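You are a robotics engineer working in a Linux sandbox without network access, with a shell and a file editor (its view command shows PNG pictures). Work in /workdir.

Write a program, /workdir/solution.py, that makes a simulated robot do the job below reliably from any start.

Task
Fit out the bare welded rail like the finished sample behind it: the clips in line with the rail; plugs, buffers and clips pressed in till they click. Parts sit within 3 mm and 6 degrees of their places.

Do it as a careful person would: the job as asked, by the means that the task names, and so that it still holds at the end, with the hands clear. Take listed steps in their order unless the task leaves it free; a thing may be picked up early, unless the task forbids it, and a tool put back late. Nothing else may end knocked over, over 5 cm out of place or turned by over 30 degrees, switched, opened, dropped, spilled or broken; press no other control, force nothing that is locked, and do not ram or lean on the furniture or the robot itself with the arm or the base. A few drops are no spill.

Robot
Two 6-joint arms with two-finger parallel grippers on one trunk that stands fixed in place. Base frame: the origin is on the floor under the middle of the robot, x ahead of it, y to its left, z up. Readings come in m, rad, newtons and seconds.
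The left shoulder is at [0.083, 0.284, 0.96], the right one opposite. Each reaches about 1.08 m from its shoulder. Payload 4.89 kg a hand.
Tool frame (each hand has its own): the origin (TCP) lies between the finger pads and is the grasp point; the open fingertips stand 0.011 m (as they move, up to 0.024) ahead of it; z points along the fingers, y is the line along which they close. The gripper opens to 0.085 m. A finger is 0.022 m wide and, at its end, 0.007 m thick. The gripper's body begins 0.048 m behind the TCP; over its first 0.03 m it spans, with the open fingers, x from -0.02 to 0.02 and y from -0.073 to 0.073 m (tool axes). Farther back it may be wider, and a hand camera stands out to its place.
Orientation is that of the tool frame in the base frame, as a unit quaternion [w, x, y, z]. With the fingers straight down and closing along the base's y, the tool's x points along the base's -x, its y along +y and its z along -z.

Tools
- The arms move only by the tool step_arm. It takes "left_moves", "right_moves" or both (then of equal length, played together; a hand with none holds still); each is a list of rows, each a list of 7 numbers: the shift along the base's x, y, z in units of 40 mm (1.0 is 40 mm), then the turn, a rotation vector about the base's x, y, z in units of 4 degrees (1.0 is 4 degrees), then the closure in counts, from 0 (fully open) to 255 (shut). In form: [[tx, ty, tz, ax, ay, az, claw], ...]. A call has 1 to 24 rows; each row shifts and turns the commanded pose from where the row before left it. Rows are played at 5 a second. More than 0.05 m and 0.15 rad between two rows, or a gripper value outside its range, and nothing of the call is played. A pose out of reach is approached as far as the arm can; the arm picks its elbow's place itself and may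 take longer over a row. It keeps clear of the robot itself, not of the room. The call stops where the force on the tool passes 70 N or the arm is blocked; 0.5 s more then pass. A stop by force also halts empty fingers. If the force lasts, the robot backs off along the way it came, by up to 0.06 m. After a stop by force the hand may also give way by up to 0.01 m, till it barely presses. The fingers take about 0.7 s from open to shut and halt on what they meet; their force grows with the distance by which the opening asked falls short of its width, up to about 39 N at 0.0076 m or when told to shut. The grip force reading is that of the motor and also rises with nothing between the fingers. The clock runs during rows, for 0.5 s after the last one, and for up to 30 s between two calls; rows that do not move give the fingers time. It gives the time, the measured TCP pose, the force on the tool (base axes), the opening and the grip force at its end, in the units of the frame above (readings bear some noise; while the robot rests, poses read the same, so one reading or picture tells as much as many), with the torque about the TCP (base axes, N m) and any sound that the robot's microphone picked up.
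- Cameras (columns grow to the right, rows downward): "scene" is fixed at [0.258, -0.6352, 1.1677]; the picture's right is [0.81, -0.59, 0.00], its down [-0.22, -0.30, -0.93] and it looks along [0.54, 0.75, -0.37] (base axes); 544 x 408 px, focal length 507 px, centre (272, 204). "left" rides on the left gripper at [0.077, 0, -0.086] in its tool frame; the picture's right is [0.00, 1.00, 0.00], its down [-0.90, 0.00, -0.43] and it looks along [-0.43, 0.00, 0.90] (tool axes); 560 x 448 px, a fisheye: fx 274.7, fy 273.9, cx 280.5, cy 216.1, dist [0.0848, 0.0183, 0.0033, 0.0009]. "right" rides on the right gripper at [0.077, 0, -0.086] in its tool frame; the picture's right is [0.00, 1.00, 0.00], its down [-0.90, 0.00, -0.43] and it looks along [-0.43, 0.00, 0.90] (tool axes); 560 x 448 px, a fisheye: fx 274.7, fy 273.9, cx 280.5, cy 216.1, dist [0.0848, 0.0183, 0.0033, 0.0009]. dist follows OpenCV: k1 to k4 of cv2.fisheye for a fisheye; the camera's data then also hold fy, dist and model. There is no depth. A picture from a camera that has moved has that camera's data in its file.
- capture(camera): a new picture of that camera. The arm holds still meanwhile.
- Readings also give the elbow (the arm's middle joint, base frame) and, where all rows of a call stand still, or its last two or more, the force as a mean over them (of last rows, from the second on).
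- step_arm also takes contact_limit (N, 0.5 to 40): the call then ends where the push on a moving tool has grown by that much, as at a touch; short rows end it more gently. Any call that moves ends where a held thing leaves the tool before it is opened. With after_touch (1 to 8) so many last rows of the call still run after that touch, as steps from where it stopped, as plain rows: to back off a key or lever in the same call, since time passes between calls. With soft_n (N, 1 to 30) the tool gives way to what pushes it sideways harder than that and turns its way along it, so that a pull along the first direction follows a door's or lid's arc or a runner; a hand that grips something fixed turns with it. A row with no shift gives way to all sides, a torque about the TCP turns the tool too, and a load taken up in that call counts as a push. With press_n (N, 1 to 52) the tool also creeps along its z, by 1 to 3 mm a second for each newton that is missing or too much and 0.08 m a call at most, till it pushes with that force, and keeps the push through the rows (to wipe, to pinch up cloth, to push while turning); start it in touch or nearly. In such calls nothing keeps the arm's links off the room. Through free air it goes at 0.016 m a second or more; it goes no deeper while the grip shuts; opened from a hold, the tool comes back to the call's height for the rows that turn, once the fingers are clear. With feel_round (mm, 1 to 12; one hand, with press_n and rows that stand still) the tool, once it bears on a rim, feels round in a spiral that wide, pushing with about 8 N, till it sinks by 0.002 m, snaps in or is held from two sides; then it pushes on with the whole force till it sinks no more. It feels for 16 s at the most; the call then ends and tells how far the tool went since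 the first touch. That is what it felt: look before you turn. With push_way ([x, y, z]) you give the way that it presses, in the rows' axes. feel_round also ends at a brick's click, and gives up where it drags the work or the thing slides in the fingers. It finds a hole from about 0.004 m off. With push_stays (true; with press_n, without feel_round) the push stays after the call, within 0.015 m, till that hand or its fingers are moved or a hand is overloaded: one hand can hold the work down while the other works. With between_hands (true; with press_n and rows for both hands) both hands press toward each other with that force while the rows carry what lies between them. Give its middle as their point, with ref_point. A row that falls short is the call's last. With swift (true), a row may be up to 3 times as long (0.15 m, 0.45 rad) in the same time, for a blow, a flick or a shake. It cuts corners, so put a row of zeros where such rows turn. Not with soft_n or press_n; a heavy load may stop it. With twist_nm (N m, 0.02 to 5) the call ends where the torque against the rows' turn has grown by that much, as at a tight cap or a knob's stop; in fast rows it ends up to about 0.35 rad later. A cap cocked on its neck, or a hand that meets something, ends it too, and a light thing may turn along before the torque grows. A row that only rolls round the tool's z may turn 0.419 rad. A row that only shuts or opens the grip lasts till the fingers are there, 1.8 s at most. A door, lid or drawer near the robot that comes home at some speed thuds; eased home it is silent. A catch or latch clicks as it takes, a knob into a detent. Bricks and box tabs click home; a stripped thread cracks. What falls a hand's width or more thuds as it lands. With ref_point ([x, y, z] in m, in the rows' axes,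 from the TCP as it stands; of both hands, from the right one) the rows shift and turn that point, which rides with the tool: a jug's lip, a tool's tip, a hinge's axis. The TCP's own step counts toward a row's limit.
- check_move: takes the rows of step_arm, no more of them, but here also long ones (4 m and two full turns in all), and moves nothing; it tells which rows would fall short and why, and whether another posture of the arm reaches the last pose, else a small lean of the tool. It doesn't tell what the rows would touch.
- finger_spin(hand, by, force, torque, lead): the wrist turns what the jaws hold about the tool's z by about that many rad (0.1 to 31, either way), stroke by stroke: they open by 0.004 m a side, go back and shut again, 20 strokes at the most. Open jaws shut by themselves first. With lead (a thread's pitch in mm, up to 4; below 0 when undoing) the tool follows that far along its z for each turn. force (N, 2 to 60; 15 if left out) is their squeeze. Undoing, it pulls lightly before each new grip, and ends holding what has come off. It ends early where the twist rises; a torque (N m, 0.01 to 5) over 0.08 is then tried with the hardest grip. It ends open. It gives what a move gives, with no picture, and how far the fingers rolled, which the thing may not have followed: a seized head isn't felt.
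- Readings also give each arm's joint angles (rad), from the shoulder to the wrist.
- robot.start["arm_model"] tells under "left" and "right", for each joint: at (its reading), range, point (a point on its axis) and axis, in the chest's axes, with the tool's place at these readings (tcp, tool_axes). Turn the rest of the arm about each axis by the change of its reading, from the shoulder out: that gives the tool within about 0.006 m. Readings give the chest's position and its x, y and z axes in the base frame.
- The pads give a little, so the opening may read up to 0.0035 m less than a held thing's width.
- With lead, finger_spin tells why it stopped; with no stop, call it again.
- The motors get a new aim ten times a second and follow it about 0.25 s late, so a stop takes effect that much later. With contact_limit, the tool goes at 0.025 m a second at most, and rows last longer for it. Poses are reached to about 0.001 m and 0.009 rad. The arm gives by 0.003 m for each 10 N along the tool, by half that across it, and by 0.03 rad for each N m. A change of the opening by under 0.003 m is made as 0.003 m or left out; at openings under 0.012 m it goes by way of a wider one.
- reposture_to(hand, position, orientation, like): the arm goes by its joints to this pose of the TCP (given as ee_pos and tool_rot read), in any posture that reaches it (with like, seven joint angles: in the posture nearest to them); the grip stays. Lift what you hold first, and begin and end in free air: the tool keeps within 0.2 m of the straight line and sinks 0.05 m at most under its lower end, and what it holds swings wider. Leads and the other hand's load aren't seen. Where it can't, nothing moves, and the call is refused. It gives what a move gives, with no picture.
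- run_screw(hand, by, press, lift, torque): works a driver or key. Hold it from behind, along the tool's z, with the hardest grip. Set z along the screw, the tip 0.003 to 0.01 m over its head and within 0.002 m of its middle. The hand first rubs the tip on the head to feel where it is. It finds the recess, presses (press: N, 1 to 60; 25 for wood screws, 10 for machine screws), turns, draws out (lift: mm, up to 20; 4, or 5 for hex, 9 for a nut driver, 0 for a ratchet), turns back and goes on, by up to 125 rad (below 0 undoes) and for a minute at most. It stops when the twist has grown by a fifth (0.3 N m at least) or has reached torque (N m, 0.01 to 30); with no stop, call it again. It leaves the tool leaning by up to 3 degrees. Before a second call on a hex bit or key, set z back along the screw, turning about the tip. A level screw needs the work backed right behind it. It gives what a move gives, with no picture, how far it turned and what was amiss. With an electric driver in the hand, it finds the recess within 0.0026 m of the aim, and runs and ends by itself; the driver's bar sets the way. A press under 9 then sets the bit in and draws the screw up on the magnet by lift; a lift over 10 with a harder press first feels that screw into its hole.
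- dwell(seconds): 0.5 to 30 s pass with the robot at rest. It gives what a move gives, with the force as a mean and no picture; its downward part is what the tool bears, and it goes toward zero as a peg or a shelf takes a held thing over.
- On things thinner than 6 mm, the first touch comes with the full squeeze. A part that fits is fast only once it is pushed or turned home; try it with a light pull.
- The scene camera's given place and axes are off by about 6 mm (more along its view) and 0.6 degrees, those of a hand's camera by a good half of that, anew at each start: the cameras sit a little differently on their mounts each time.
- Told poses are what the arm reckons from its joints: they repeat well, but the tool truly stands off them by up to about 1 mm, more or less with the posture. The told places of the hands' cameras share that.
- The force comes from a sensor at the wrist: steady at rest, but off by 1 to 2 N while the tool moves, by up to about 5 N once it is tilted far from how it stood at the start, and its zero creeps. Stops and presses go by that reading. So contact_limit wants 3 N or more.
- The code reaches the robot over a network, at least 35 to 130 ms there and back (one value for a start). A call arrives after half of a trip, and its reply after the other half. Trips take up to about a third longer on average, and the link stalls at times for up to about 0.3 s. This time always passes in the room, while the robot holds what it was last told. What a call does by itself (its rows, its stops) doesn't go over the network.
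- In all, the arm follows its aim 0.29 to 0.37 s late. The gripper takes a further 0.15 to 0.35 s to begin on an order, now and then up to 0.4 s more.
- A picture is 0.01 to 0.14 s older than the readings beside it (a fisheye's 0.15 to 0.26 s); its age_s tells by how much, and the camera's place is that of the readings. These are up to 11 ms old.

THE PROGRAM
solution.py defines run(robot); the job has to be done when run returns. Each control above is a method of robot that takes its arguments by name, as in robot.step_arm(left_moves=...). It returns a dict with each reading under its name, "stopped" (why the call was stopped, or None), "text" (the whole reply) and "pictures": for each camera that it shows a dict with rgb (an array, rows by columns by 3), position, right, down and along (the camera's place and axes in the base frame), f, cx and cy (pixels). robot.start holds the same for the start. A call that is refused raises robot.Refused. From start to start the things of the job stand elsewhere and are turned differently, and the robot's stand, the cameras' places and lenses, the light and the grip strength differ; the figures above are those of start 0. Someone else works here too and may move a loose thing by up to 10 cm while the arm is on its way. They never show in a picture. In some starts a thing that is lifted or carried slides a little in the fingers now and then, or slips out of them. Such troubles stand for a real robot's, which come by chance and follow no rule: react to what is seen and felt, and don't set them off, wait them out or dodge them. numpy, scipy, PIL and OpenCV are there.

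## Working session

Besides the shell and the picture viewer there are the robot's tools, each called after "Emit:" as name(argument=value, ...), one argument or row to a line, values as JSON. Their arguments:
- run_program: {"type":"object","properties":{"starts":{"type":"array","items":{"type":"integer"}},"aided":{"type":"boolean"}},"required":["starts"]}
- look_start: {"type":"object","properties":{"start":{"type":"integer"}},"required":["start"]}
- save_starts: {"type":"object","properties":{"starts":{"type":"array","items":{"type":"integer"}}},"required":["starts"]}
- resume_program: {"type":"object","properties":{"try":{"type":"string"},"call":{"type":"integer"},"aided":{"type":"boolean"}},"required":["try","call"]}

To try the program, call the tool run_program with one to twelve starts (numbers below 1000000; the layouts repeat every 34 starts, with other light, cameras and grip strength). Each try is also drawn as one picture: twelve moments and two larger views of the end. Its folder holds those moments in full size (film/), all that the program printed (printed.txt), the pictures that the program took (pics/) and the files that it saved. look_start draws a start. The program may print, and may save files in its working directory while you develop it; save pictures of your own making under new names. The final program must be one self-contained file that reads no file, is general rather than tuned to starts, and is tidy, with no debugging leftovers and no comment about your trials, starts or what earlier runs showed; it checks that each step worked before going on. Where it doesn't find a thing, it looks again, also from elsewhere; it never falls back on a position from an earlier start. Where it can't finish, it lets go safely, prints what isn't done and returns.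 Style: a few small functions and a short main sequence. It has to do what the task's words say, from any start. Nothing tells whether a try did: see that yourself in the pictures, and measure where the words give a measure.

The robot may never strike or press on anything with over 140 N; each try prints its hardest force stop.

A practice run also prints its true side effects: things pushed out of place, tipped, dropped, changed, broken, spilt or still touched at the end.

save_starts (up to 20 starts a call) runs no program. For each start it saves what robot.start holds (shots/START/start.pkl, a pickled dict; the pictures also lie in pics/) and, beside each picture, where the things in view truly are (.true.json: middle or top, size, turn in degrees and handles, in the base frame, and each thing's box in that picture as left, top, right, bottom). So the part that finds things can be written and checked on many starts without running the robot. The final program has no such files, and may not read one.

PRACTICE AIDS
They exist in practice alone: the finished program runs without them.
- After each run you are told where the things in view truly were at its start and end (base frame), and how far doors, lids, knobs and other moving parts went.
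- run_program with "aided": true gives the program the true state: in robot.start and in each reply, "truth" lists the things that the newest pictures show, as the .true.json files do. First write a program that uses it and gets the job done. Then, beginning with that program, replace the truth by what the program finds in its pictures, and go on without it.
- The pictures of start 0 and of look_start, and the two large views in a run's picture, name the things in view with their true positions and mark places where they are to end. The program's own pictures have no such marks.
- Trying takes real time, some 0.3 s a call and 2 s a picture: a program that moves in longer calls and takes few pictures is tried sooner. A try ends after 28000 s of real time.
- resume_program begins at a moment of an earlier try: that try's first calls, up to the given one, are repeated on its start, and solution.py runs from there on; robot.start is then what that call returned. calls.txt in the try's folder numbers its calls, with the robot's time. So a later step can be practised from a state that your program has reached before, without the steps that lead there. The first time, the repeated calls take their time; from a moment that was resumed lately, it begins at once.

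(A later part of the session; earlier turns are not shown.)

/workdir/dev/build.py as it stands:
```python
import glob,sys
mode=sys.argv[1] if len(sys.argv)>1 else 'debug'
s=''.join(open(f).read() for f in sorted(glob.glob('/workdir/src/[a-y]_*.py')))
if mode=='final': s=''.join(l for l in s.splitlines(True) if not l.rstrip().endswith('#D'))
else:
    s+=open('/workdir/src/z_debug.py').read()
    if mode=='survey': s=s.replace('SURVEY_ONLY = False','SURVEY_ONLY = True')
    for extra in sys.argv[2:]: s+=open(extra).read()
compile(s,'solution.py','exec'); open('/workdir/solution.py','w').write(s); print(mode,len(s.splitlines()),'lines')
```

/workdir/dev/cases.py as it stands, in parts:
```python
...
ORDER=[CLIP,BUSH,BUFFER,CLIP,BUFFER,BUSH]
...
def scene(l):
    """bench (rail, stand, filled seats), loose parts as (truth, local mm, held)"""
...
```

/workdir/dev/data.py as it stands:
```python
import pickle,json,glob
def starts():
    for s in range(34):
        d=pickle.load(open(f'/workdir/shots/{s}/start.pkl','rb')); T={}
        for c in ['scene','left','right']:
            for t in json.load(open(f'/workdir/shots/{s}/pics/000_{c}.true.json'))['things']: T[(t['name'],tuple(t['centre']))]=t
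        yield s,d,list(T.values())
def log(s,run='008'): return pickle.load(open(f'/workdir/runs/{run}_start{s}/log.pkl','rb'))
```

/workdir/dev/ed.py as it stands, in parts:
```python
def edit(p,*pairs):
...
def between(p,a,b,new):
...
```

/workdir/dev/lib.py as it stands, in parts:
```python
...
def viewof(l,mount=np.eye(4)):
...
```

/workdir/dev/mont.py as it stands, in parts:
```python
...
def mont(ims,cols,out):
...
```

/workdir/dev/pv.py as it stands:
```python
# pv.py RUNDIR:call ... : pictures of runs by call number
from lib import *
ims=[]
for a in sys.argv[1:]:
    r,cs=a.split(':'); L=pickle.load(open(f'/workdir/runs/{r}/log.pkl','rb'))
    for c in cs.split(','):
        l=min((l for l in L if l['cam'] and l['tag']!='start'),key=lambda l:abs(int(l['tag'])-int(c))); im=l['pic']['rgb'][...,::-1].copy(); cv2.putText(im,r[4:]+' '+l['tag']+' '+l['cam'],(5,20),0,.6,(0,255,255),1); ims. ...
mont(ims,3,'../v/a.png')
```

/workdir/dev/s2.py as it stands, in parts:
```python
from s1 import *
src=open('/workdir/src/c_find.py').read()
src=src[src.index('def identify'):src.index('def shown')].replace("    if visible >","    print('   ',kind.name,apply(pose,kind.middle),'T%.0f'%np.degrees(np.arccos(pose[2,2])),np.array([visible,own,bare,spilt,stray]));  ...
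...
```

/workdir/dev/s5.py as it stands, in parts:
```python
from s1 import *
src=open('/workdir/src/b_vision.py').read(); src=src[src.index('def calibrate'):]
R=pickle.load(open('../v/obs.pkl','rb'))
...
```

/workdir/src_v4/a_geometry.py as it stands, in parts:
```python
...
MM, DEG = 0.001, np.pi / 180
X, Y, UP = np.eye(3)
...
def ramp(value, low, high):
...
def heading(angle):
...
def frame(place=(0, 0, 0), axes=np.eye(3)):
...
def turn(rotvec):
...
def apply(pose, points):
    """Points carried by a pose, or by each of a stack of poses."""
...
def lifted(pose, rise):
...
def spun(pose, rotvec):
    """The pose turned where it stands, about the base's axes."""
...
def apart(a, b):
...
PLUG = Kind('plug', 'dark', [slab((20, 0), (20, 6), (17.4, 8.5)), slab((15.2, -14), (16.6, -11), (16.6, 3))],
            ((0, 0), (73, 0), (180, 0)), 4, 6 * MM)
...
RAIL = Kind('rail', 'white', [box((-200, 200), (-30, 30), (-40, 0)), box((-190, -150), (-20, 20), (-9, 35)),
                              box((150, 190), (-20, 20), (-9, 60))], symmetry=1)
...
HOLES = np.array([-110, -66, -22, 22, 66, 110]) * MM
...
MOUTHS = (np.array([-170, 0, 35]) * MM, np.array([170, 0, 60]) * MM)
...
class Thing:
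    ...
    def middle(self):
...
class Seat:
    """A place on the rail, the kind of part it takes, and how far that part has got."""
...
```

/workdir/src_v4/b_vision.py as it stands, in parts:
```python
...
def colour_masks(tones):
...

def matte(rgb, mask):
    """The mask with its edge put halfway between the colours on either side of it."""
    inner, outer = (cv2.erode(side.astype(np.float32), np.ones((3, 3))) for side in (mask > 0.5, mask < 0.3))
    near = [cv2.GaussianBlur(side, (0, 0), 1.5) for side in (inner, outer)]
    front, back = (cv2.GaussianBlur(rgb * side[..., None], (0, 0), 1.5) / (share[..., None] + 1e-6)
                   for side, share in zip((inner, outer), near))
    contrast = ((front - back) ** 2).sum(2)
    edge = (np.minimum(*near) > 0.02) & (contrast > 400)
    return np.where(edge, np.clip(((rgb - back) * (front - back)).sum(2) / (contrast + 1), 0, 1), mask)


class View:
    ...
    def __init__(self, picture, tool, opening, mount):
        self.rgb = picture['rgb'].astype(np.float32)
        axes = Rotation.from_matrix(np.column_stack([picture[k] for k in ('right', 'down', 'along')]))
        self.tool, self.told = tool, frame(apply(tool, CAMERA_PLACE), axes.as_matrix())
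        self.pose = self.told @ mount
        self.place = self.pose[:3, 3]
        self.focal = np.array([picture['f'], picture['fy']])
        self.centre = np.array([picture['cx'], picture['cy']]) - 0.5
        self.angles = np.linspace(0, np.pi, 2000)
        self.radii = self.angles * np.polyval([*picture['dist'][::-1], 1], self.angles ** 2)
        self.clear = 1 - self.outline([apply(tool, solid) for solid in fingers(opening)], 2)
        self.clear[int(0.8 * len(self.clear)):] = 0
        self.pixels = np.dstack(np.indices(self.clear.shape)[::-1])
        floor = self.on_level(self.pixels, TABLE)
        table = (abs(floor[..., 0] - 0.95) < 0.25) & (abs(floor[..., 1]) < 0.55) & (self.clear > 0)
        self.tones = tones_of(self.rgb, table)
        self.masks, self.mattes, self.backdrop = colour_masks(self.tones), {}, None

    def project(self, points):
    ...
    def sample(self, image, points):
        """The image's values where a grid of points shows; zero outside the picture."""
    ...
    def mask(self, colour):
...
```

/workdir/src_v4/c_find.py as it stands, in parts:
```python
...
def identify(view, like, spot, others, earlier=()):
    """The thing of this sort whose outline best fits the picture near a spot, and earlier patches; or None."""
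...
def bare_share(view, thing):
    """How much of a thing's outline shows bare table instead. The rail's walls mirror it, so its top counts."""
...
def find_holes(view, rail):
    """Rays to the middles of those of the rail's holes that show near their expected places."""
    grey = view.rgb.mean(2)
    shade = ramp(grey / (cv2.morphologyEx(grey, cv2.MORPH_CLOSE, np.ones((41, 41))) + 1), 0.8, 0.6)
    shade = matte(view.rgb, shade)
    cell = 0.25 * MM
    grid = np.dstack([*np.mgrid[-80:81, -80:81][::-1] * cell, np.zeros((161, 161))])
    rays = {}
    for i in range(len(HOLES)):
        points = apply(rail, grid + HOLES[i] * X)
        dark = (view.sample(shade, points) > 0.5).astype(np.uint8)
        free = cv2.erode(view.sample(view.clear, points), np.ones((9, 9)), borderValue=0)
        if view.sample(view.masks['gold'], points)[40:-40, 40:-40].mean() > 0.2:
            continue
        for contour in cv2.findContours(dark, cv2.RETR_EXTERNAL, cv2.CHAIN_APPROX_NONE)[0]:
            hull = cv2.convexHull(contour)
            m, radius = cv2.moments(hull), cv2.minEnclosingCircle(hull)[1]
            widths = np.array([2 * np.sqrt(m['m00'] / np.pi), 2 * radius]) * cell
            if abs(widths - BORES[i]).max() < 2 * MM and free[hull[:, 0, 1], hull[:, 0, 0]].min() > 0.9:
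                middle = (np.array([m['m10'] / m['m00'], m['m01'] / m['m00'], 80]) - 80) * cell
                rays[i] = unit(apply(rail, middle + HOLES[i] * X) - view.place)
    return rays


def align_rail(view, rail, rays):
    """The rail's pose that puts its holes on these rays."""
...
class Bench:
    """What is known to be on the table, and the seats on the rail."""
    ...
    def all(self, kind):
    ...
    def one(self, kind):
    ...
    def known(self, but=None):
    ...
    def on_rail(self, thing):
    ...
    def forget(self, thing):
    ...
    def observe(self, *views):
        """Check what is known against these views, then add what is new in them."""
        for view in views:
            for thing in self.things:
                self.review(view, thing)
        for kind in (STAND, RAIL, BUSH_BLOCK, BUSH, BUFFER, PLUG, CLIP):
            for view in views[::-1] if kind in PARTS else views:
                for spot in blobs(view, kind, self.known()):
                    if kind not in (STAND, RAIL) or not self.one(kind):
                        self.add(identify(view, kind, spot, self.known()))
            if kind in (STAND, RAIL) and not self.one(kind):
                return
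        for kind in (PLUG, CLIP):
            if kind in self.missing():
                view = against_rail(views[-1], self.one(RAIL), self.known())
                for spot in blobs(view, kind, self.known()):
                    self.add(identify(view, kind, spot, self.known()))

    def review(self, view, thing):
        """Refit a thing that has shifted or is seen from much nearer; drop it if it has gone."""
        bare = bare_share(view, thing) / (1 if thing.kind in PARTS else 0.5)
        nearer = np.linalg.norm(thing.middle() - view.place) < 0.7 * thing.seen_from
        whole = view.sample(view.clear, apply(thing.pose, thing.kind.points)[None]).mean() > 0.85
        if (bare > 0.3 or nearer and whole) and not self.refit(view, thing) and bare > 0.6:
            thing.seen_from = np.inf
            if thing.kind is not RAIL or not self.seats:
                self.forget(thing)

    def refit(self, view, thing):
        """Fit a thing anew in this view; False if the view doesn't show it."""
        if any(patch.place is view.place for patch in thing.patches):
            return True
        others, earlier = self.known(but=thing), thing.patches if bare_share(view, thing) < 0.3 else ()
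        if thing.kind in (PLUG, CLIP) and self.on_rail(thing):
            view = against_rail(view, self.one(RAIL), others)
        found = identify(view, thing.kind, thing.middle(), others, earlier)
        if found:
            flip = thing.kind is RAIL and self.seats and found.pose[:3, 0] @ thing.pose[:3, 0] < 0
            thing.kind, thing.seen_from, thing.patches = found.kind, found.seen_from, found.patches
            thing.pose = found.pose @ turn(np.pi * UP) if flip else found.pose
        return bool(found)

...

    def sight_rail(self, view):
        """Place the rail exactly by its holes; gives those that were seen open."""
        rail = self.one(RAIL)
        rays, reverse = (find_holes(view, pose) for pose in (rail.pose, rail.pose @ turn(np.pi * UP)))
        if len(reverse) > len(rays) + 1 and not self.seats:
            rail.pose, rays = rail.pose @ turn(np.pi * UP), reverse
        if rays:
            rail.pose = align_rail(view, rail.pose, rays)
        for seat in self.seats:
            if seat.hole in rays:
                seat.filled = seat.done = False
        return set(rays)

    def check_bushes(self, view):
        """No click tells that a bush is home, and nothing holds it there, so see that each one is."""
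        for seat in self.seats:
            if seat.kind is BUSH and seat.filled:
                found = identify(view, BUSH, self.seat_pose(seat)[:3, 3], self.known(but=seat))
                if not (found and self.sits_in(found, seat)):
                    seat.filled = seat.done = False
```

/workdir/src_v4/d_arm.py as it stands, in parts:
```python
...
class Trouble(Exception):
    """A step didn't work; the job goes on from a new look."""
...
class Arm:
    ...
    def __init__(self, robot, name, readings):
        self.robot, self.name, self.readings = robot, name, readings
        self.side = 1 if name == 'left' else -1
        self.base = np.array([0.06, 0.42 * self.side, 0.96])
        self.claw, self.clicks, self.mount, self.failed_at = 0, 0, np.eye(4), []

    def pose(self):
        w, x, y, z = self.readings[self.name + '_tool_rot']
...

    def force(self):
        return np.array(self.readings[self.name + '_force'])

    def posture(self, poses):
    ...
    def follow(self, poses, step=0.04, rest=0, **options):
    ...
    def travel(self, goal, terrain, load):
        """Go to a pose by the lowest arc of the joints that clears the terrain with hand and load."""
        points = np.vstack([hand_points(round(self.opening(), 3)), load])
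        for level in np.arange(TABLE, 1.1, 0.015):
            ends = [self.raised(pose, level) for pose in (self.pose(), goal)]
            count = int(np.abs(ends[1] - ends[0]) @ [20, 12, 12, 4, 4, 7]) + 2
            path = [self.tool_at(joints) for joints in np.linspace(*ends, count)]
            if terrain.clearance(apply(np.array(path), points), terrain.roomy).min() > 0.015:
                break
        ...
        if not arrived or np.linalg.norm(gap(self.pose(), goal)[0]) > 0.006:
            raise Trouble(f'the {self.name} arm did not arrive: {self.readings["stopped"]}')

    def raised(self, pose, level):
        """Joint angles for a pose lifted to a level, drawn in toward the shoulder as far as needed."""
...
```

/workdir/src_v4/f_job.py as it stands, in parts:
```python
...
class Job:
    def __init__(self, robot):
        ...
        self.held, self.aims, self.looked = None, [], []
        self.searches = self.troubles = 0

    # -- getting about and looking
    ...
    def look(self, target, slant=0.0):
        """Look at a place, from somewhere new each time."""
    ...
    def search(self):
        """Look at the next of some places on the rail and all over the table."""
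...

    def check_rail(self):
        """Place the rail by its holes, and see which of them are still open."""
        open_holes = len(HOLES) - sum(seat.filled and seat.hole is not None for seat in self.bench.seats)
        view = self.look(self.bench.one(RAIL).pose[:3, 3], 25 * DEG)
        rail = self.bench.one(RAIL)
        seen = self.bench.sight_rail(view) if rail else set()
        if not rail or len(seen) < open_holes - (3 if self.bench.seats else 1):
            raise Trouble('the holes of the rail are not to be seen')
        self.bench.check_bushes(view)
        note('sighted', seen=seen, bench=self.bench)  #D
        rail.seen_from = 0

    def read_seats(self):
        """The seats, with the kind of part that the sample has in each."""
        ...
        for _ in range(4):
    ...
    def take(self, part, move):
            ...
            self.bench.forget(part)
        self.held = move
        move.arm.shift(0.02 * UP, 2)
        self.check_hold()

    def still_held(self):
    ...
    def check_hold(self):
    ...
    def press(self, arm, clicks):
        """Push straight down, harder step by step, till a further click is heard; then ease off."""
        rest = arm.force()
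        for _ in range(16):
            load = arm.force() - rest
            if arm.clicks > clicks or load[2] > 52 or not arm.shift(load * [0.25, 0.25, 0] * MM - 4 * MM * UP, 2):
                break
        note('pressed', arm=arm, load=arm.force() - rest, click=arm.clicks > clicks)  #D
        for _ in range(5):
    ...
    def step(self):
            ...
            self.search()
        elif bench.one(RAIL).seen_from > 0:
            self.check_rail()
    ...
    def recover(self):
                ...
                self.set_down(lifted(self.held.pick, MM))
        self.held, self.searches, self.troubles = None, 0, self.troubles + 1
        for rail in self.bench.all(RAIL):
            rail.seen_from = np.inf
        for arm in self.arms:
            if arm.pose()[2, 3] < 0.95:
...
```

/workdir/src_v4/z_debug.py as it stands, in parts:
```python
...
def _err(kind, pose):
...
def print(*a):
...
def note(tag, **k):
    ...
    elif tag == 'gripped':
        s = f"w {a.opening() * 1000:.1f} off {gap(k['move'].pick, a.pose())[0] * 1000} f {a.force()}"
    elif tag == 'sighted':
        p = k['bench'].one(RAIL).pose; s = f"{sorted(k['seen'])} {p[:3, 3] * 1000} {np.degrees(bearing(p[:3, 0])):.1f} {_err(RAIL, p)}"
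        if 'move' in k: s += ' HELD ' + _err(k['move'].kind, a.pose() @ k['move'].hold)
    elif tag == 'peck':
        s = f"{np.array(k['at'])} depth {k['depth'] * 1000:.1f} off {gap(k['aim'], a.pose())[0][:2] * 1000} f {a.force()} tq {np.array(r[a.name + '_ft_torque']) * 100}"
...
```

```bash
cd /workdir/runs; python3 - <<'E'
import glob,re,collections
H={-110:0,-66:1,-22:2,22:3,66:4,110:5}
c=collections.Counter()
for f in sorted(glob.glob('01[2-8]_*/trace.txt')):
    tgt=None
    for l in open(f):
        m=re.search(r'move .* -> \[\s*(-?\d+)\.',l)
        if m: tgt=H.get(int(m.group(1)),'plug')
        m=re.search(r'sighted (\[.*?\])',l)
        if m and 'HELD' in l:
            s=eval(m.group(1)); k=('plug',len(s)>0) if tgt=='plug' else (tgt,tgt in s,len(s)>0)
            c[k]+=1
            if tgt!='plug' and tgt not in s and '133' not in f: print(f,tgt,l[:80].strip())
print(sorted(c.items(),key=str))
E
grep -n "Trouble" -B6 -A8 018_start124/trace.txt | cut -c1-170
```

```text
017_start68/trace.txt 0 [117 239s] sighted [1, 2, 4] [931.2  89.7 778. ] 101.2 err [ 1.2 -1.3 -2. ] y101
017_start70/trace.txt 1 [345 553s] sighted [] [863.4  25.1 780. ] -94.7 err [-1.6  0.1 -0. ] y-95 t0 HEL
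017_start70/trace.txt 1 [367 591s] sighted [] [863.4  25.1 780. ] -94.7 err [-1.6  0.1 -0. ] y-95 t0 HEL
017_start70/trace.txt 1 [389 629s] sighted [] [863.4  25.1 780. ] -94.7 err [-1.6  0.1 -0. ] y-95 t0 HEL
017_start70/trace.txt 1 [411 668s] sighted [] [863.4  25.1 780. ] -94.7 err [-1.6  0.1 -0. ] y-95 t0 HEL
017_start70/trace.txt 1 [433 707s] sighted [] [863.4  25.1 780. ] -94.7 err [-1.6  0.1 -0. ] y-95 t0 HEL
017_start70/trace.txt 1 [527 979s] sighted [] [863.4  25.1 780. ] -94.7 err [-1.6  0.1 -0. ] y-95 t0 HEL
017_start70/trace.txt 1 [568 1073s] sighted [] [863.4  25.1 780. ] -94.7 err [-1.6  0.1 -0. ] y-95 t0 HE
017_start70/trace.txt 1 [623 1212s] sighted [] [863.4  25.1 780. ] -94.7 err [-1.6  0.1 -0. ] y-95 t0 HE
017_start70/trace.txt 1 [647 1259s] sighted [] [863.4  25.1 780. ] -94.7 err [-1.6  0.1 -0. ] y-95 t0 HE
017_start70/trace.txt 1 [669 1305s] sighted [] [863.4  25.1 780. ] -94.7 err [-1.6  0.1 -0. ] y-95 t0 HE
017_start70/trace.txt 1 [693 1358s] sighted [] [863.4  25.1 780. ] -94.7 err [-1.6  0.1 -0. ] y-95 t0 HE
017_start70/trace.txt 1 [717 1413s] sighted [] [863.4  25.1 780. ] -94.7 err [-1.6  0.1 -0. ] y-95 t0 HE
017_start70/trace.txt 1 [741 1468s] sighted [] [863.4  25.1 780. ] -94.7 err [-1.6  0.1 -0. ] y-95 t0 HE
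017_start70/trace.txt 1 [767 1527s] sighted [] [863.4  25.1 780. ] -94.7 err [-1.6  0.1 -0. ] y-95 t0 HE
017_start70/trace.txt 1 [791 1581s] sighted [] [863.4  25.1 780. ] -94.7 err [-1.6  0.1 -0. ] y-95 t0 HE
017_start70/trace.txt 1 [817 1644s] sighted [] [863.4  25.1 780. ] -94.7 err [-1.6  0.1 -0. ] y-95 t0 HE
017_start70/trace.txt 1 [843 1712s] sighted [] [863.4  25.1 780. ] -94.7 err [-1.6  0.1 -0. ] y-95 t0 HE
017_start70/trace.txt 1 [869 1780s] sighted [] [863.4  25.1 780. ] -94.7 err [-1.6  0.1 -0. ] y-95 t0 HE
017_start70/trace.txt 1 [890 1830s] sighted [] [863.4  25.1 780. ] -94.7 err [-1.6  0.1 -0. ] y-95 t0 HE
017_start70/trace.txt 1 [911 1874s] sighted [] [863.4  25.1 780. ] -94.7 err [-1.6  0.1 -0. ] y-95 t0 HE
017_start70/trace.txt 1 [935 1929s] sighted [] [863.4  25.1 780. ] -94.7 err [-1.6  0.1 -0. ] y-95 t0 HE
017_start70/trace.txt 1 [959 1980s] sighted [] [863.4  25.1 780. ] -94.7 err [-1.6  0.1 -0. ] y-95 t0 HE
017_start70/trace.txt 1 [983 2032s] sighted [] [863.4  25.1 780. ] -94.7 err [-1.6  0.1 -0. ] y-95 t0 HE
017_start70/trace.txt 1 [1007 2085s] sighted [] [863.4  25.1 780. ] -94.7 err [-1.6  0.1 -0. ] y-95 t0 H
017_start70/trace.txt 1 [1030 2140s] sighted [] [863.4  25.1 780. ] -94.7 err [-1.6  0.1 -0. ] y-95 t0 H
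017_start70/trace.txt 1 [1052 2188s] sighted [] [863.4  25.1 780. ] -94.7 err [-1.6  0.1 -0. ] y-95 t0 H
017_start70/trace.txt 1 [1078 2248s] sighted [] [863.4  25.1 780. ] -94.7 err [-1.6  0.1 -0. ] y-95 t0 H
017_start70/trace.txt 1 [1104 2312s] sighted [] [863.4  25.1 780. ] -94.7 err [-1.6  0.1 -0. ] y-95 t0 H
017_start70/trace.txt 1 [1128 2361s] sighted [] [863.4  25.1 780. ] -94.7 err [-1.6  0.1 -0. ] y-95 t0 H
017_start70/trace.txt 1 [1154 2422s] sighted [] [863.4  25.1 780. ] -94.7 err [-1.6  0.1 -0. ] y-95 t0 H
017_start70/trace.txt 1 [1180 2486s] sighted [] [863.4  25.1 780. ] -94.7 err [-1.6  0.1 -0. ] y-95 t0 H
017_start70/trace.txt 1 [1204 2537s] sighted [] [863.4  25.1 780. ] -94.7 err [-1.6  0.1 -0. ] y-95 t0 H
017_start70/trace.txt 1 [1229 2600s] sighted [] [863.4  25.1 780. ] -94.7 err [-1.6  0.1 -0. ] y-95 t0 H
017_start70/trace.txt 1 [1253 2653s] sighted [] [863.4  25.1 780. ] -94.7 err [-1.6  0.1 -0. ] y-95 t0 H
017_start70/trace.txt 1 [1288 2747s] sighted [] [863.4  25.1 780. ] -94.7 err [-1.6  0.1 -0. ] y-95 t0 H
017_start70/trace.txt 1 [1309 2795s] sighted [] [863.4  25.1 780. ] -94.7 err [-1.6  0.1 -0. ] y-95 t0 H
017_start70/trace.txt 1 [1333 2844s] sighted [] [863.4  25.1 780. ] -94.7 err [-1.6  0.1 -0. ] y-95 t0 H
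017_start70/trace.txt 1 [1358 2899s] sighted [] [863.4  25.1 780. ] -94.7 err [-1.6  0.1 -0. ] y-95 t0 H
017_start70/trace.txt 1 [1382 2948s] sighted [] [863.4  25.1 780. ] -94.7 err [-1.6  0.1 -0. ] y-95 t0 H
017_start70/trace.txt 1 [1408 3005s] sighted [] [863.4  25.1 780. ] -94.7 err [-1.6  0.1 -0. ] y-95 t0 H
017_start70/trace.txt 1 [1432 3060s] sighted [] [863.4  25.1 780. ] -94.7 err [-1.6  0.1 -0. ] y-95 t0 H
017_start70/trace.txt 1 [1456 3108s] sighted [] [863.4  25.1 780. ] -94.7 err [-1.6  0.1 -0. ] y-95 t0 H
017_start70/trace.txt 1 [1480 3157s] sighted [] [863.4  25.1 780. ] -94.7 err [-1.6  0.1 -0. ] y-95 t0 H
017_start70/trace.txt 1 [1504 3215s] sighted [] [863.4  25.1 780. ] -94.7 err [-1.6  0.1 -0. ] y-95 t0 H
017_start70/trace.txt 1 [1530 3276s] sighted [] [863.4  25.1 780. ] -94.7 err [-1.6  0.1 -0. ] y-95 t0 H
017_start70/trace.txt 1 [1556 3337s] sighted [] [863.4  25.1 780. ] -94.7 err [-1.6  0.1 -0. ] y-95 t0 H
017_start70/trace.txt 1 [1580 3387s] sighted [] [863.4  25.1 780. ] -94.7 err [-1.6  0.1 -0. ] y-95 t0 H
017_start99/trace.txt 3 [119 268s] sighted [0, 1, 2, 4, 5] [824.2   5.3 779.7] 177.4 err [ 0.2 -0.7 -0.3
017_start99/trace.txt 3 [143 314s] sighted [0, 1, 2, 4, 5] [824.3   5.2 779.5] 177.4 err [ 0.3 -0.8 -0.5
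017_start99/trace.txt 3 [199 442s] sighted [0, 1, 2, 4, 5] [824.6   5.2 779.7] 177.7 err [ 0.6 -0.8 -0.3
017_start99/trace.txt 3 [225 511s] sighted [0, 1, 2, 4, 5] [824.7   5.2 779.9] 177.8 err [ 0.7 -0.8 -0.1
017_start99/trace.txt 3 [266 607s] sighted [0, 1, 2, 4, 5] [824.3   5.3 779.6] 177.3 err [ 0.3 -0.7 -0.4
017_start99/trace.txt 3 [288 647s] sighted [0, 1, 2, 4, 5] [824.    5.5 779.6] 177.3 err [-0.  -0.5 -0.4
017_start99/trace.txt 3 [310 687s] sighted [0, 1, 2, 4, 5] [824.1   5.3 779.6] 177.3 err [ 0.1 -0.7 -0.4
017_start99/trace.txt 3 [334 744s] sighted [0, 1, 2, 4, 5] [824.2   5.4 779.5] 177.3 err [ 0.2 -0.6 -0.5
017_start99/trace.txt 3 [360 805s] sighted [0, 1, 2, 4, 5] [824.7   5.5 779.9] 177.3 err [ 0.7 -0.5 -0.1
017_start99/trace.txt 3 [386 868s] sighted [0, 1, 2, 4, 5] [824.4   5.4 779.7] 177.3 err [ 0.4 -0.6 -0.3
017_start99/trace.txt 3 [408 907s] sighted [0, 1, 2, 4, 5] [824.2   5.6 779.5] 177.3 err [ 0.2 -0.4 -0.5
017_start99/trace.txt 3 [432 968s] sighted [0, 1, 2, 4, 5] [824.3   5.3 779.8] 177.3 err [ 0.3 -0.7 -0.2
017_start99/trace.txt 3 [454 1012s] sighted [0, 1, 2, 4, 5] [824.1   5.6 779.8] 177.3 err [ 0.1 -0.4 -0.
017_start99/trace.txt 3 [481 1086s] sighted [0, 1, 2, 4, 5] [824.5   5.  779.6] 177.4 err [ 0.5 -1.  -0.
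017_start99/trace.txt 3 [510 1155s] sighted [0, 1, 2, 4, 5] [824.4   5.3 779.7] 177.3 err [ 0.4 -0.7 -0.
017_start99/trace.txt 3 [532 1199s] sighted [0, 1, 2, 4, 5] [824.3   5.5 779.6] 177.3 err [ 0.3 -0.5 -0.
018_start113/trace.txt 5 [235 431s] sighted [1] [852.3   6.8 780. ] -90.8  HELD
[(('plug', False), 2), (('plug', True), 29), ((0, False, True), 1), ((0, True, True), 15), ((1, False, False), 48), ((1, True, True), 15), ((2, False, False), 5), ((2, True, True), 14), ((3, False, True), 16), ((3, True, True), 23), ((4, True, True), 17), ((5, False, True), 1), ((5, True, True), 16)]
38-[188 330s] touch right az 21 lean 24 height 1.5
39-[192 334s] pressed [-3.3 -1.  23.4] click True
40-[199 348s] hover buffer [748.1 415.3 751. ] tilt 90 x 157 
41-[199 348s] move left cost 2.1 pick az 67 lean -37 -> [66.  0.  0.] [847.3 126.9] az -9 lean 53 short 5.0
42-[202 354s] gripped w 20.7 off [ 0.2 -0.  -0.1] f [-1.1 -1.5  1.3]
43-[204 357s] STOP/HEARD stopped in row 3 (left hand): the held thing left the tool; the commanded pose is now the measured one None
44:Trouble: the left arm did not arrive: stopped in row 3 (left hand): the held thing left the tool; the commanded pose is now the measured one
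45-[210 367s] sighted [1, 4, 5] [853.6  61.  779.8] 95.9 
46-[212 376s] hover buffer [780.5 466.1 751. ] tilt 90 x -16 
47-[214 380s] hover buffer [780.3 465.9 751. ] tilt 90 x -16 
48-[214 380s] move left cost 2.2 pick az -106 lean -37 -> [66.  0.  0.] [846.8 126.7] az -9 lean 53 short 5.0
49-[220 389s] gripped w 20.7 off [-0.4  0.3  0.5] f [ 0.7  0.  -1. ]
50-[224 399s] sighted [1, 4, 5] [854.   60.7 779.5] 96.0  HELD 
51-[231 408s] peck [0. 0.] depth 5.7 off [ 0.2 -0.2] f [ 0.7 -2.2 -1.3] tq [ 18. -12.  27.]
52-[236 418s] touch left az -9 lean 12 height 2.3
```

```bash
cd /workdir/runs; grep -h "sighted" 017_*/trace.txt 018_*/trace.txt | grep -v HELD | awk '{ if ($1=="[14" || $1=="[13"|| $1=="[15") print }' | cut -c1-60 | sort | uniq -c | head -30; python3 - <<'E'
import glob,re,numpy as np
F=[]
for f in glob.glob('01[78]_*/trace.txt'):
    for l in open(f):
        m=re.search(r'gripped w ([\d.]+).* f \[(.*)\]',l)
        if m and float(m.group(1))>5: F.append([float(x) for x in m.group(2).split()])
F=np.array(F); print(len(F),np.percentile(F,[0,1,5,50,95,99,100],axis=0))
E
```

```text
      1 [14 33s] sighted [0, 1, 2, 3, 4, 5] [ 866.4 -113.   779.7] 7
      1 [14 33s] sighted [0, 1, 2, 3, 4, 5] [823.1   5.6 779.5] 177.
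      1 [14 34s] sighted [0, 1, 2, 3, 4, 5] [937.8 -23.  779.4] -94.
      1 [14 34s] sighted [0, 1, 2, 3, 4, 5] [939.7 -23.1 779.5] -95.
      1 [14 35s] sighted [0, 1, 2, 3, 4, 5] [820.1 -54.3 780. ] -89.
      1 [14 35s] sighted [0, 1, 2, 3, 4, 5] [823.8   4.3 779.7] 177.
      1 [14 35s] sighted [0, 1, 2, 3, 4, 5] [900.8 -18.6 779.8] 85.6
      1 [14 39s] sighted [0, 1, 2, 3, 4, 5] [998.4 -53.9 781.4] -88.
      1 [15 41s] sighted [0, 1, 2, 3, 4, 5] [895.1 161.4 780. ] 104.
      1 [15 42s] sighted [0, 1, 2, 3, 4, 5] [829.   72.2 779.9] -88.
      1 [15 42s] sighted [0, 1, 2, 3, 4, 5] [869.4  36.9 779.8] -95.
      1 [15 44s] sighted [0, 1, 2, 3, 4, 5] [1051.3   66.   780.4] -
      1 [15 44s] sighted [0, 1, 2, 3, 4, 5] [853.4  60.2 779.1] 96.0
      1 [15 44s] sighted [0, 1, 2, 3, 4, 5] [929.7  90.6 779.6] 101.
      1 [15 45s] sighted [0, 1, 2, 3, 4, 5] [902.8  80.6 779.7] -95.
      1 [15 47s] sighted [0, 1, 2, 3, 4, 5] [851.8  11.  779.6] -90.
      1 [15 50s] sighted [0, 1, 2, 3, 4, 5] [854.   61.3 779.7] 96.1
      1 [15 51s] sighted [0, 1, 2, 3, 4, 5] [929.6  90.5 780. ] 101.
337 [[-3.1   -3.2   -2.3  ]
 [-2.564 -2.828 -1.7  ]
 [-1.6   -2.02  -1.12 ]
 [ 0.1   -0.1    0.5  ]
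 [ 1.4    1.4    2.3  ]
 [ 2.328  1.964  2.864]
 [ 3.8    2.7    4.3  ]]
```

```bash
cd /workdir/dev; python3 - <<'E'
from ed import *
edit('b_vision.py',
('''        self.masks, self.mattes, self.backdrop = colour_masks(self.tones), {}, None
''','''        self.masks = dict(colour_masks(self.tones), shade=shade_mask(self.rgb))
        self.mattes, self.backdrop = {}, None
'''),
('''def matte(rgb, mask):''','''def shade_mask(rgb):
    """Spots that are much darker than what lies round them."""
    grey = rgb.mean(2)
    return ramp(grey / (cv2.morphologyEx(grey, cv2.MORPH_CLOSE, np.ones((41, 41))) + 1), 0.8, 0.6)


def matte(rgb, mask):'''))
edit('c_find.py',
('''    grey = view.rgb.mean(2)
    shade = ramp(grey / (cv2.morphologyEx(grey, cv2.MORPH_CLOSE, np.ones((41, 41))) + 1), 0.8, 0.6)
    shade = matte(view.rgb, shade)
''',''),
("view.sample(shade, points)","view.sample(view.mask('shade'), points)"),
('''            for thing in self.things:
                self.review(view, thing)
''','''            for thing in self.things:
                if thing.kind is not RAIL:
                    self.review(view, thing)
'''),
('''            thing.seen_from = np.inf
            if thing.kind is not RAIL or not self.seats:
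                self.forget(thing)
''','''            self.forget(thing)
'''),
('''        if found:
            flip = thing.kind is RAIL and self.seats and found.pose[:3, 0] @ thing.pose[:3, 0] < 0
            thing.kind, thing.seen_from, thing.patches = found.kind, found.seen_from, found.patches
            thing.pose = found.pose @ turn(np.pi * UP) if flip else found.pose
''','''        if found:
            vars(thing).update(vars(found))
'''))
between('c_find.py','    def sight_rail','    def check_bushes','''    def seek_rail(self, view):
        """Find a pose of the rail, its last one or one near its outline, that shows every hole still open."""
        rail = self.one(RAIL)
        holes = set(range(len(HOLES))) - {seat.hole for seat in self.seats if seat.filled}
        if holes <= set(find_holes(view, rail.pose)):
            return True
        outlines = filter(None, (rail, identify(view, RAIL, rail.middle(), self.known(but=rail))))
        for outline, shift, flip in product(outlines, sorted(range(-100, 101, 20), key=abs), (0, np.pi)):
            pose = outline.pose @ frame(shift * MM * X) @ turn(flip * UP)
            if (not self.seats or pose[:3, 0] @ rail.pose[:3, 0] > 0) and holes <= set(find_holes(view, pose)):
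                rail.pose = pose
                self.things = [thing for thing in self.things if not self.on_rail(thing)]
                return True
        return False

    def sight_rail(self, view):
        """Place the rail exactly by the holes that are seen open."""
        rail = self.one(RAIL)
        rays = find_holes(view, rail.pose)
        if rays:
            rail.pose = align_rail(view, rail.pose, rays)
        for seat in self.seats:
            if seat.hole in rays:
                seat.filled = seat.done = False
        note('sighted', seen=set(rays), bench=self)  #D

''')
between('f_job.py','    def check_rail','    def read_seats','''    def check_rail(self):
        """Make sure of the rail's place, and see which of its holes are still open."""
        bench, rail = self.bench, self.bench.one(RAIL)
        view = self.look(rail.pose[:3, 3], 25 * DEG)
        if not bench.seek_rail(view) and not bench.seats:
            bench.forget(rail)
        if rail not in bench.things or bare_share(view, rail) > 0.25:
            raise Trouble('the rail is not where it was seen')
        bench.sight_rail(view)
        bench.check_bushes(view)
        self.rail_checked = True

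''')
edit('f_job.py',
('''        self.searches = self.troubles = 0
''','''        self.searches, self.troubles, self.rail_checked = 0, 0, False
'''),
('''        seen = self.bench.sight_rail(view)
        note('sighted', arm=arm, seen=seen, bench=self.bench, move=move)  #D
''','''        self.bench.sight_rail(view)
        note('held', arm=arm, move=move)  #D
'''),
("elif bench.one(RAIL).seen_from > 0:","elif not self.rail_checked:"),
('''        self.held, self.searches, self.troubles = None, 0, self.troubles + 1
        for rail in self.bench.all(RAIL):
            rail.seen_from = np.inf
''','''        self.held, self.searches, self.rail_checked = None, 0, False
        self.troubles += 1
'''),
('''        self.held = move
        move.arm.shift(0.02 * UP, 2)
        self.check_hold()
''','''        move.arm.follow([lifted(move.arm.pose(), 0.02)], 0.01, rest=2)
        note('lifted', load=move.arm.load())  #D
        if move.arm.load()[2] < -4:
            move.arm.follow([move.pick], 0.005)
            raise Trouble(f'the {move.kind.name} is stuck to something heavy')
        self.held = move
        self.check_hold()
'''),
('''        rest = arm.force()
        for _ in range(16):
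            load = arm.force() - rest
''','''        for _ in range(16):
            load = arm.load()
'''),
("load=arm.force() - rest, click","load=arm.load(), click"),
('''            load = arm.force() - rest
            if load[2] > 7:
                arm.shift(0.45 * MM * load, 2)
''','''            if arm.load()[2] > 7:
                arm.shift(0.45 * MM * arm.load(), 2)
'''))
edit('d_arm.py',
('''        self.claw, self.clicks, self.mount, self.failed_at = 0, 0, np.eye(4), []
''','''        self.claw, self.clicks, self.mount, self.failed_at = 0, 0, np.eye(4), []
        self.free_force = np.zeros(3)
'''),
('''    def force(self):
        return np.array(self.readings[self.name + '_force'])
''','''    def load(self):
        """The force on the tool, counted from what it was in free air at the end of the last travel."""
        return self.readings[self.name + '_force'] - self.free_force
'''),
('''            raise Trouble(f'the {self.name} arm did not arrive: {self.readings["stopped"]}')
''','''            raise Trouble(f'the {self.name} arm did not arrive: {self.readings["stopped"]}')
        self.free_force = np.array(self.readings[self.name + '_force'])
'''))
edit('z_debug.py',
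('''        if 'move' in k: s += ' HELD ' + _err(k['move'].kind, a.pose() @ k['move'].hold)
''','''    elif tag == 'held':
        s = _err(k['move'].kind, a.pose() @ k['move'].hold)
        if not s: return
'''))
s=open('../src/z_debug.py').read().replace('a.force()','a.load()'); open('../src/z_debug.py','w').write(s)
E
cd ..; python3 dev/build.py debug; grep -n "force()" src/*.py; cat dev/s1.py
```

```text
debug 1499 lines
from lib import *
from multiprocessing import Pool
def slog(s): return pickle.load(open(glob.glob(f'/workdir/runs/0{9 if s<12 else 10 if s<23 else 11:02d}_start{s}/log.pkl')[0],'rb'))
def truth(L,s):
    T={}
    for l in L:
        for t in l.get('truth') or []: T[(t['name'],tuple(t['centre']))]=t
    return list(T.values())
def mounts(L):
    M={}
    for h in('left','right'):
        P=[l for l in L if l['cam']==h][:3]
        l=dict(P[1]); l['pic']=dict(l['pic'],rgb=np.max([k['pic']['rgb'] for k in P],0)); M[h]=calibrate(viewof(l),.085)
    return M
def survey(s):
    L=slog(s); M=mounts(L); P=[l for l in L if l['cam'] and l['tag']!='start']
    V=[viewof(l,M[l['cam']]) for l in P]
    b=Bench(); b.views=[V[0],V[2],V[1],V[3]]
    b.observe(*b.views)
    for v in V[4:]: b.observe(v)
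    b.sight_rail(V[-1])
    return b,V,truth(L,s)
def one(s):
    t=time.time(); b,V,T=survey(s)
    out=[]; used=[]
    for th in b.things:
        k,e=match(th,T)
        if k is None: continue
        d=np.linalg.norm(e)
        per={'plug':90,'bush':1e-9,'buffer':360,'rail':360}.get(th.kind.name,180); dy=(yawof(th)-k['yaw']+per/2)%per-per/2
        if d>15: out.append(f"FALSE {th.kind.name} {th.middle()} T{tilt(th):.0f}"); continue
        used.append(id(k))
        if d>4 or abs(tilt(th)-k['tilt'])>15 or abs(dy)>12 and th.kind is not BUFFER: out.append(f"{th.kind.name} {e} y{dy:.0f} T{tilt(th):.0f}/{k['tilt']}")
    out+= [f"MISS {k['name']} {k['centre']}" for k in T if id(k) not in used]
    cv2.imwrite(f'../v/s{s}.png',np.vstack([np.hstack([draw(v,b.things,1.5)[:560] for v in vv]) for vv in ((V[0],V[2]),(V[1],V[3]))]))
    pickle.dump([(t.kind.name,t.pose) for t in b.things],open(f'../v/b{s}.pkl','wb'))
    r=b.one(RAIL); k,e=match(r,T)
    return f"{s} n{len(V)} {time.time()-t:.0f}s rail {e} "+'; '.join(out)
if __name__=='__main__':
    S=list(map(int,sys.argv[1:])) or range(34)
    with Pool(2) as p:
        for r in p.imap(one,S): print(r,flush=True)
```

```bash
cd /workdir/dev; cat > w10.py <<'E'
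# seek_rail from a displaced belief
from cases import *
from multiprocessing import Pool
def note(*a,**k): pass
import lib; lib.note=note
def one(f):
    cv2.setNumThreads(1)
    L,M=load(f); g=np.random.default_rng(1); out=[]; n=0
    A=pickle.load(open(f,'rb'))
    calls=[a['tag'] for a,b in zip(A,A[1:]) if a['cam'] and b.get('tag')=='sighted' and 'HELD' not in b['text']]
    for l in [l for l in L if l['tag'] in calls][:5]:
        b,loose=scene(l)
        if not b: continue
        v=viewof(l,M[l['cam']]); r=b.one(RAIL); true=r.pose.copy()
        for k in range(3):
            if k: r.pose=frame(g.uniform(.05,.1)*(heading(g.uniform(0,7)) if k==1 else true[:3,0]))@spun(true,(k==1)*g.uniform(-.4,.4)*UP)
            t=time.time(); ok=b.seek_rail(v)
            if ok: b.sight_rail(v)
            e=apart(r.pose,true)*1000
            out.append(f"{l['tag']}/{k} open{sum(not s.filled and s.hole is not None for s in b.seats)} {ok} e{e:.0f} bare{bare_share(v,r):.2f} {time.time()-t:.0f}s")
    return f[14:28]+'\n  '+'\n  '.join(' | '.join(out[i:i+3]) for i in range(0,len(out),3))
if __name__=='__main__':
    with Pool(2) as p:
        for r in p.imap(one,sorted(glob.glob('/workdir/runs/017_*/log.pkl'))): print(r,flush=True)
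E
export OMP_NUM_THREADS=1 OPENBLAS_NUM_THREADS=1; time python3 w10.py
```

```text
017_start68/lo
  15/0 open6 True e1 bare0.00 0s | 15/1 open6 True e1 bare0.00 2s | 15/2 open6 True e1 bare0.00 2s
017_start70/lo
  15/0 open6 True e2 bare0.00 0s | 15/1 open6 True e2 bare0.00 2s | 15/2 open6 True e2 bare0.00 1s
017_start74/lo
  14/0 open6 True e1 bare0.00 0s | 14/1 open6 True e1 bare0.00 2s | 14/2 open6 True e1 bare0.00 2s
  509/0 open0 True e0 bare0.02 0s | 509/1 open0 True e71 bare0.94 0s | 509/2 open1 True e82 bare0.02 0s
017_start78/lo
  14/0 open6 True e2 bare0.00 0s | 14/1 open6 True e2 bare0.00 2s | 14/2 open6 True e2 bare0.00 1s
  356/0 open3 False e0 bare0.00 3s | 356/1 open3 False e71 bare1.00 2s | 356/2 open3 False e77 bare0.01 2s
017_start81/lo
  14/0 open6 True e2 bare0.00 0s | 14/1 open6 True e2 bare0.00 2s | 14/2 open6 True e2 bare0.00 1s
  328/0 open0 True e0 bare0.01 0s | 328/1 open0 True e71 bare1.00 0s | 328/2 open0 True e77 bare0.02 0s
017_start82/lo
  14/0 open6 True e2 bare0.00 0s | 14/1 open6 True e2 bare0.00 2s | 14/2 open6 True e2 bare0.00 1s
017_start83/lo
  15/0 open6 True e1 bare0.00 0s | 15/1 open6 True e1 bare0.00 2s | 15/2 open6 True e1 bare0.00 1s
  406/0 open0 True e0 bare0.02 0s | 406/1 open0 True e71 bare1.00 0s | 406/2 open0 True e77 bare0.02 0s
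017_start86/lo
  15/0 open6 True e1 bare0.00 0s | 15/1 open6 True e1 bare0.00 2s | 15/2 open6 True e1 bare0.00 1s
017_start90/lo
  15/0 open6 True e2 bare0.00 0s | 15/1 open6 True e2 bare0.00 2s | 15/2 open6 True e2 bare0.00 1s
017_start93/lo
  14/0 open6 True e2 bare0.00 0s | 14/1 open6 True e2 bare0.00 2s | 14/2 open6 True e2 bare0.00 1s
  402/0 open0 True e0 bare0.01 0s | 402/1 open0 True e71 bare0.97 0s | 402/2 open0 True e77 bare0.01 0s
017_start95/lo
  15/0 open6 True e1 bare0.00 0s | 15/1 open6 True e1 bare0.00 2s | 15/2 open6 True e1 bare0.00 1s
017_start99/lo
  14/0 open6 True e1 bare0.00 0s | 14/1 open6 True e1 bare0.00 2s | 14/2 open6 True e1 bare0.00 1s
real	0m39.297s
user	1m3.968s
sys	0m3.274s
```

```bash
cd /workdir/dev; cat > w11.py <<'E'
from cases import *
import lib; lib.note=lambda *a,**k:None
L,M=load('/workdir/runs/018_start133/log.pkl'); g=np.random.default_rng(1)
true=frame([.8195,.0057,.78])@turn(178.9*DEG*UP)
for l in L:
    if int(l['tag']) in (229,232,295,331,360,387,412):
        b=Bench(); r=Thing(RAIL,true.copy()); b.things=[r]; b.seats=[Seat(PLUG,m,None,True) for m in MOUTHS]+[Seat(k,HOLES[i]*X,i,i in (0,3,4)) for i,k in enumerate(ORDER)]
        v=viewof(l,M[l['cam']]); out=[]
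        for k in range(5):
            if k: r.pose=frame(g.uniform(.05,.1)*(heading(g.uniform(0,7)) if k<3 else true[:3,0]*(-1)**k))@spun(true,(k<3)*g.uniform(-.4,.4)*UP)
            ok=b.seek_rail(v)
            if ok: b.sight_rail(v)
            out.append(f"{ok} e{apart(r.pose,true)*1000:.0f} bare{bare_share(v,r):.2f}")
        print(l['tag'],' | '.join(out))
E
python3 w11.py; python3 pv.py 017_start78:356 017_start74:509
```

```text
229 False e0 bare0.00 | False e76 bare0.45 | False e97 bare0.92 | False e91 bare0.00 | False e77 bare0.00
232 True e2 bare0.00 | True e2 bare0.00 | True e2 bare0.00 | True e2 bare0.00 | True e2 bare0.00
295 True e1 bare0.00 | True e1 bare0.00 | True e1 bare0.00 | True e1 bare0.00 | True e1 bare0.00
331 False e0 bare0.00 | False e76 bare0.86 | False e89 bare0.77 | False e52 bare0.00 | False e73 bare0.00
360 True e1 bare0.00 | True e1 bare0.00 | True e1 bare0.00 | True e1 bare0.00 | True e1 bare0.00
387 True e1 bare0.00 | True e1 bare0.00 | True e1 bare0.00 | True e1 bare0.00 | True e1 bare0.00
412 True e2 bare0.00 | True e2 bare0.00 | True e2 bare0.00 | True e2 bare0.00 | True e2 bare0.00
```

View /workdir/v/a.png

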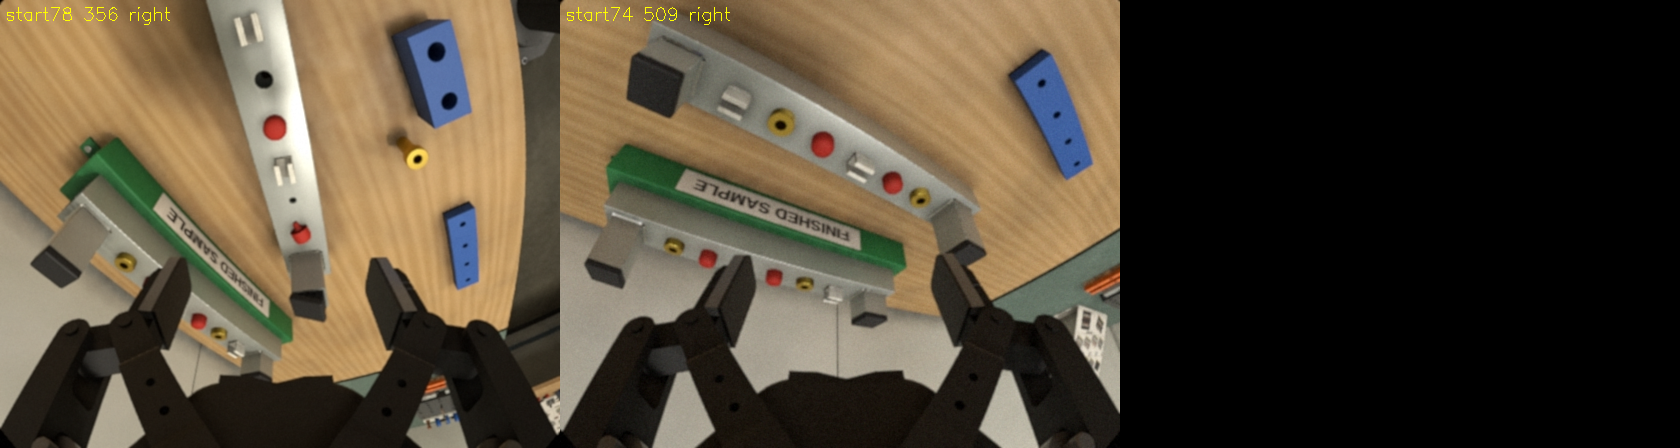

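```bash
cd /workdir/dev; cat > w12.py <<'E'
from cases import *
L,M=load('/workdir/runs/018_start133/log.pkl')
true=frame([.8195,.0057,.78])@turn(178.9*DEG*UP); ims=[]
for l in L:
    if int(l['tag']) in (229,331,295):
        v=viewof(l,M[l['cam']]); print(l['tag'],list(find_holes(v,true)))
        grid = np.dstack([*np.mgrid[-80:81, -80:81][::-1] * .25*MM, np.zeros((161, 161))])
        for i in (1,2,5):
            p=apply(true,grid+HOLES[i]*X); ims.append(v.sample(v.rgb,p)[...,::-1].astype(np.uint8)); ims.append(np.dstack([v.sample(v.mask('shade'),p)*255]*3).astype(np.uint8))
mont(ims,6,'../v/a.png')
E
python3 w12.py
```

```text
229 [1, 2]
295 [1, 2, 5]
331 [1, 2]
```

View /workdir/v/a.png

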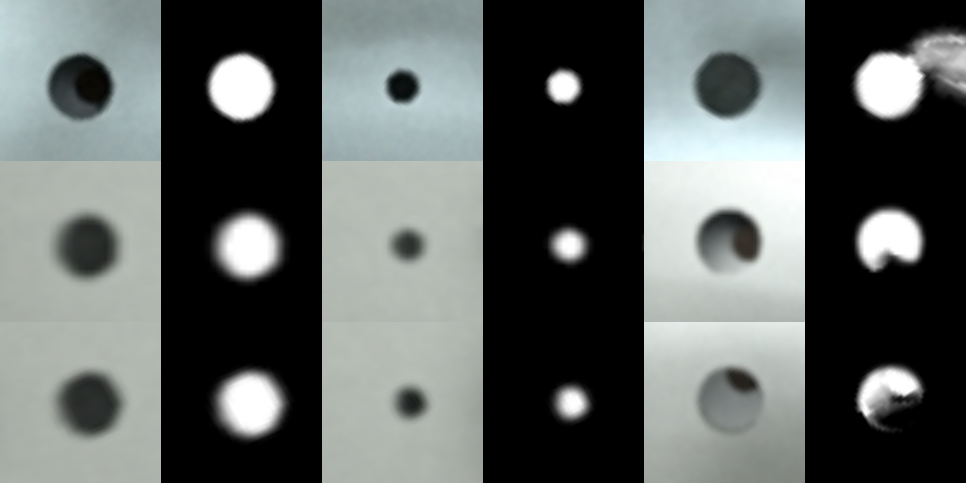

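```bash
cd /workdir; python3 dev/build.py debug dev/x_drop.py
```

```text
debug 1537 lines
```

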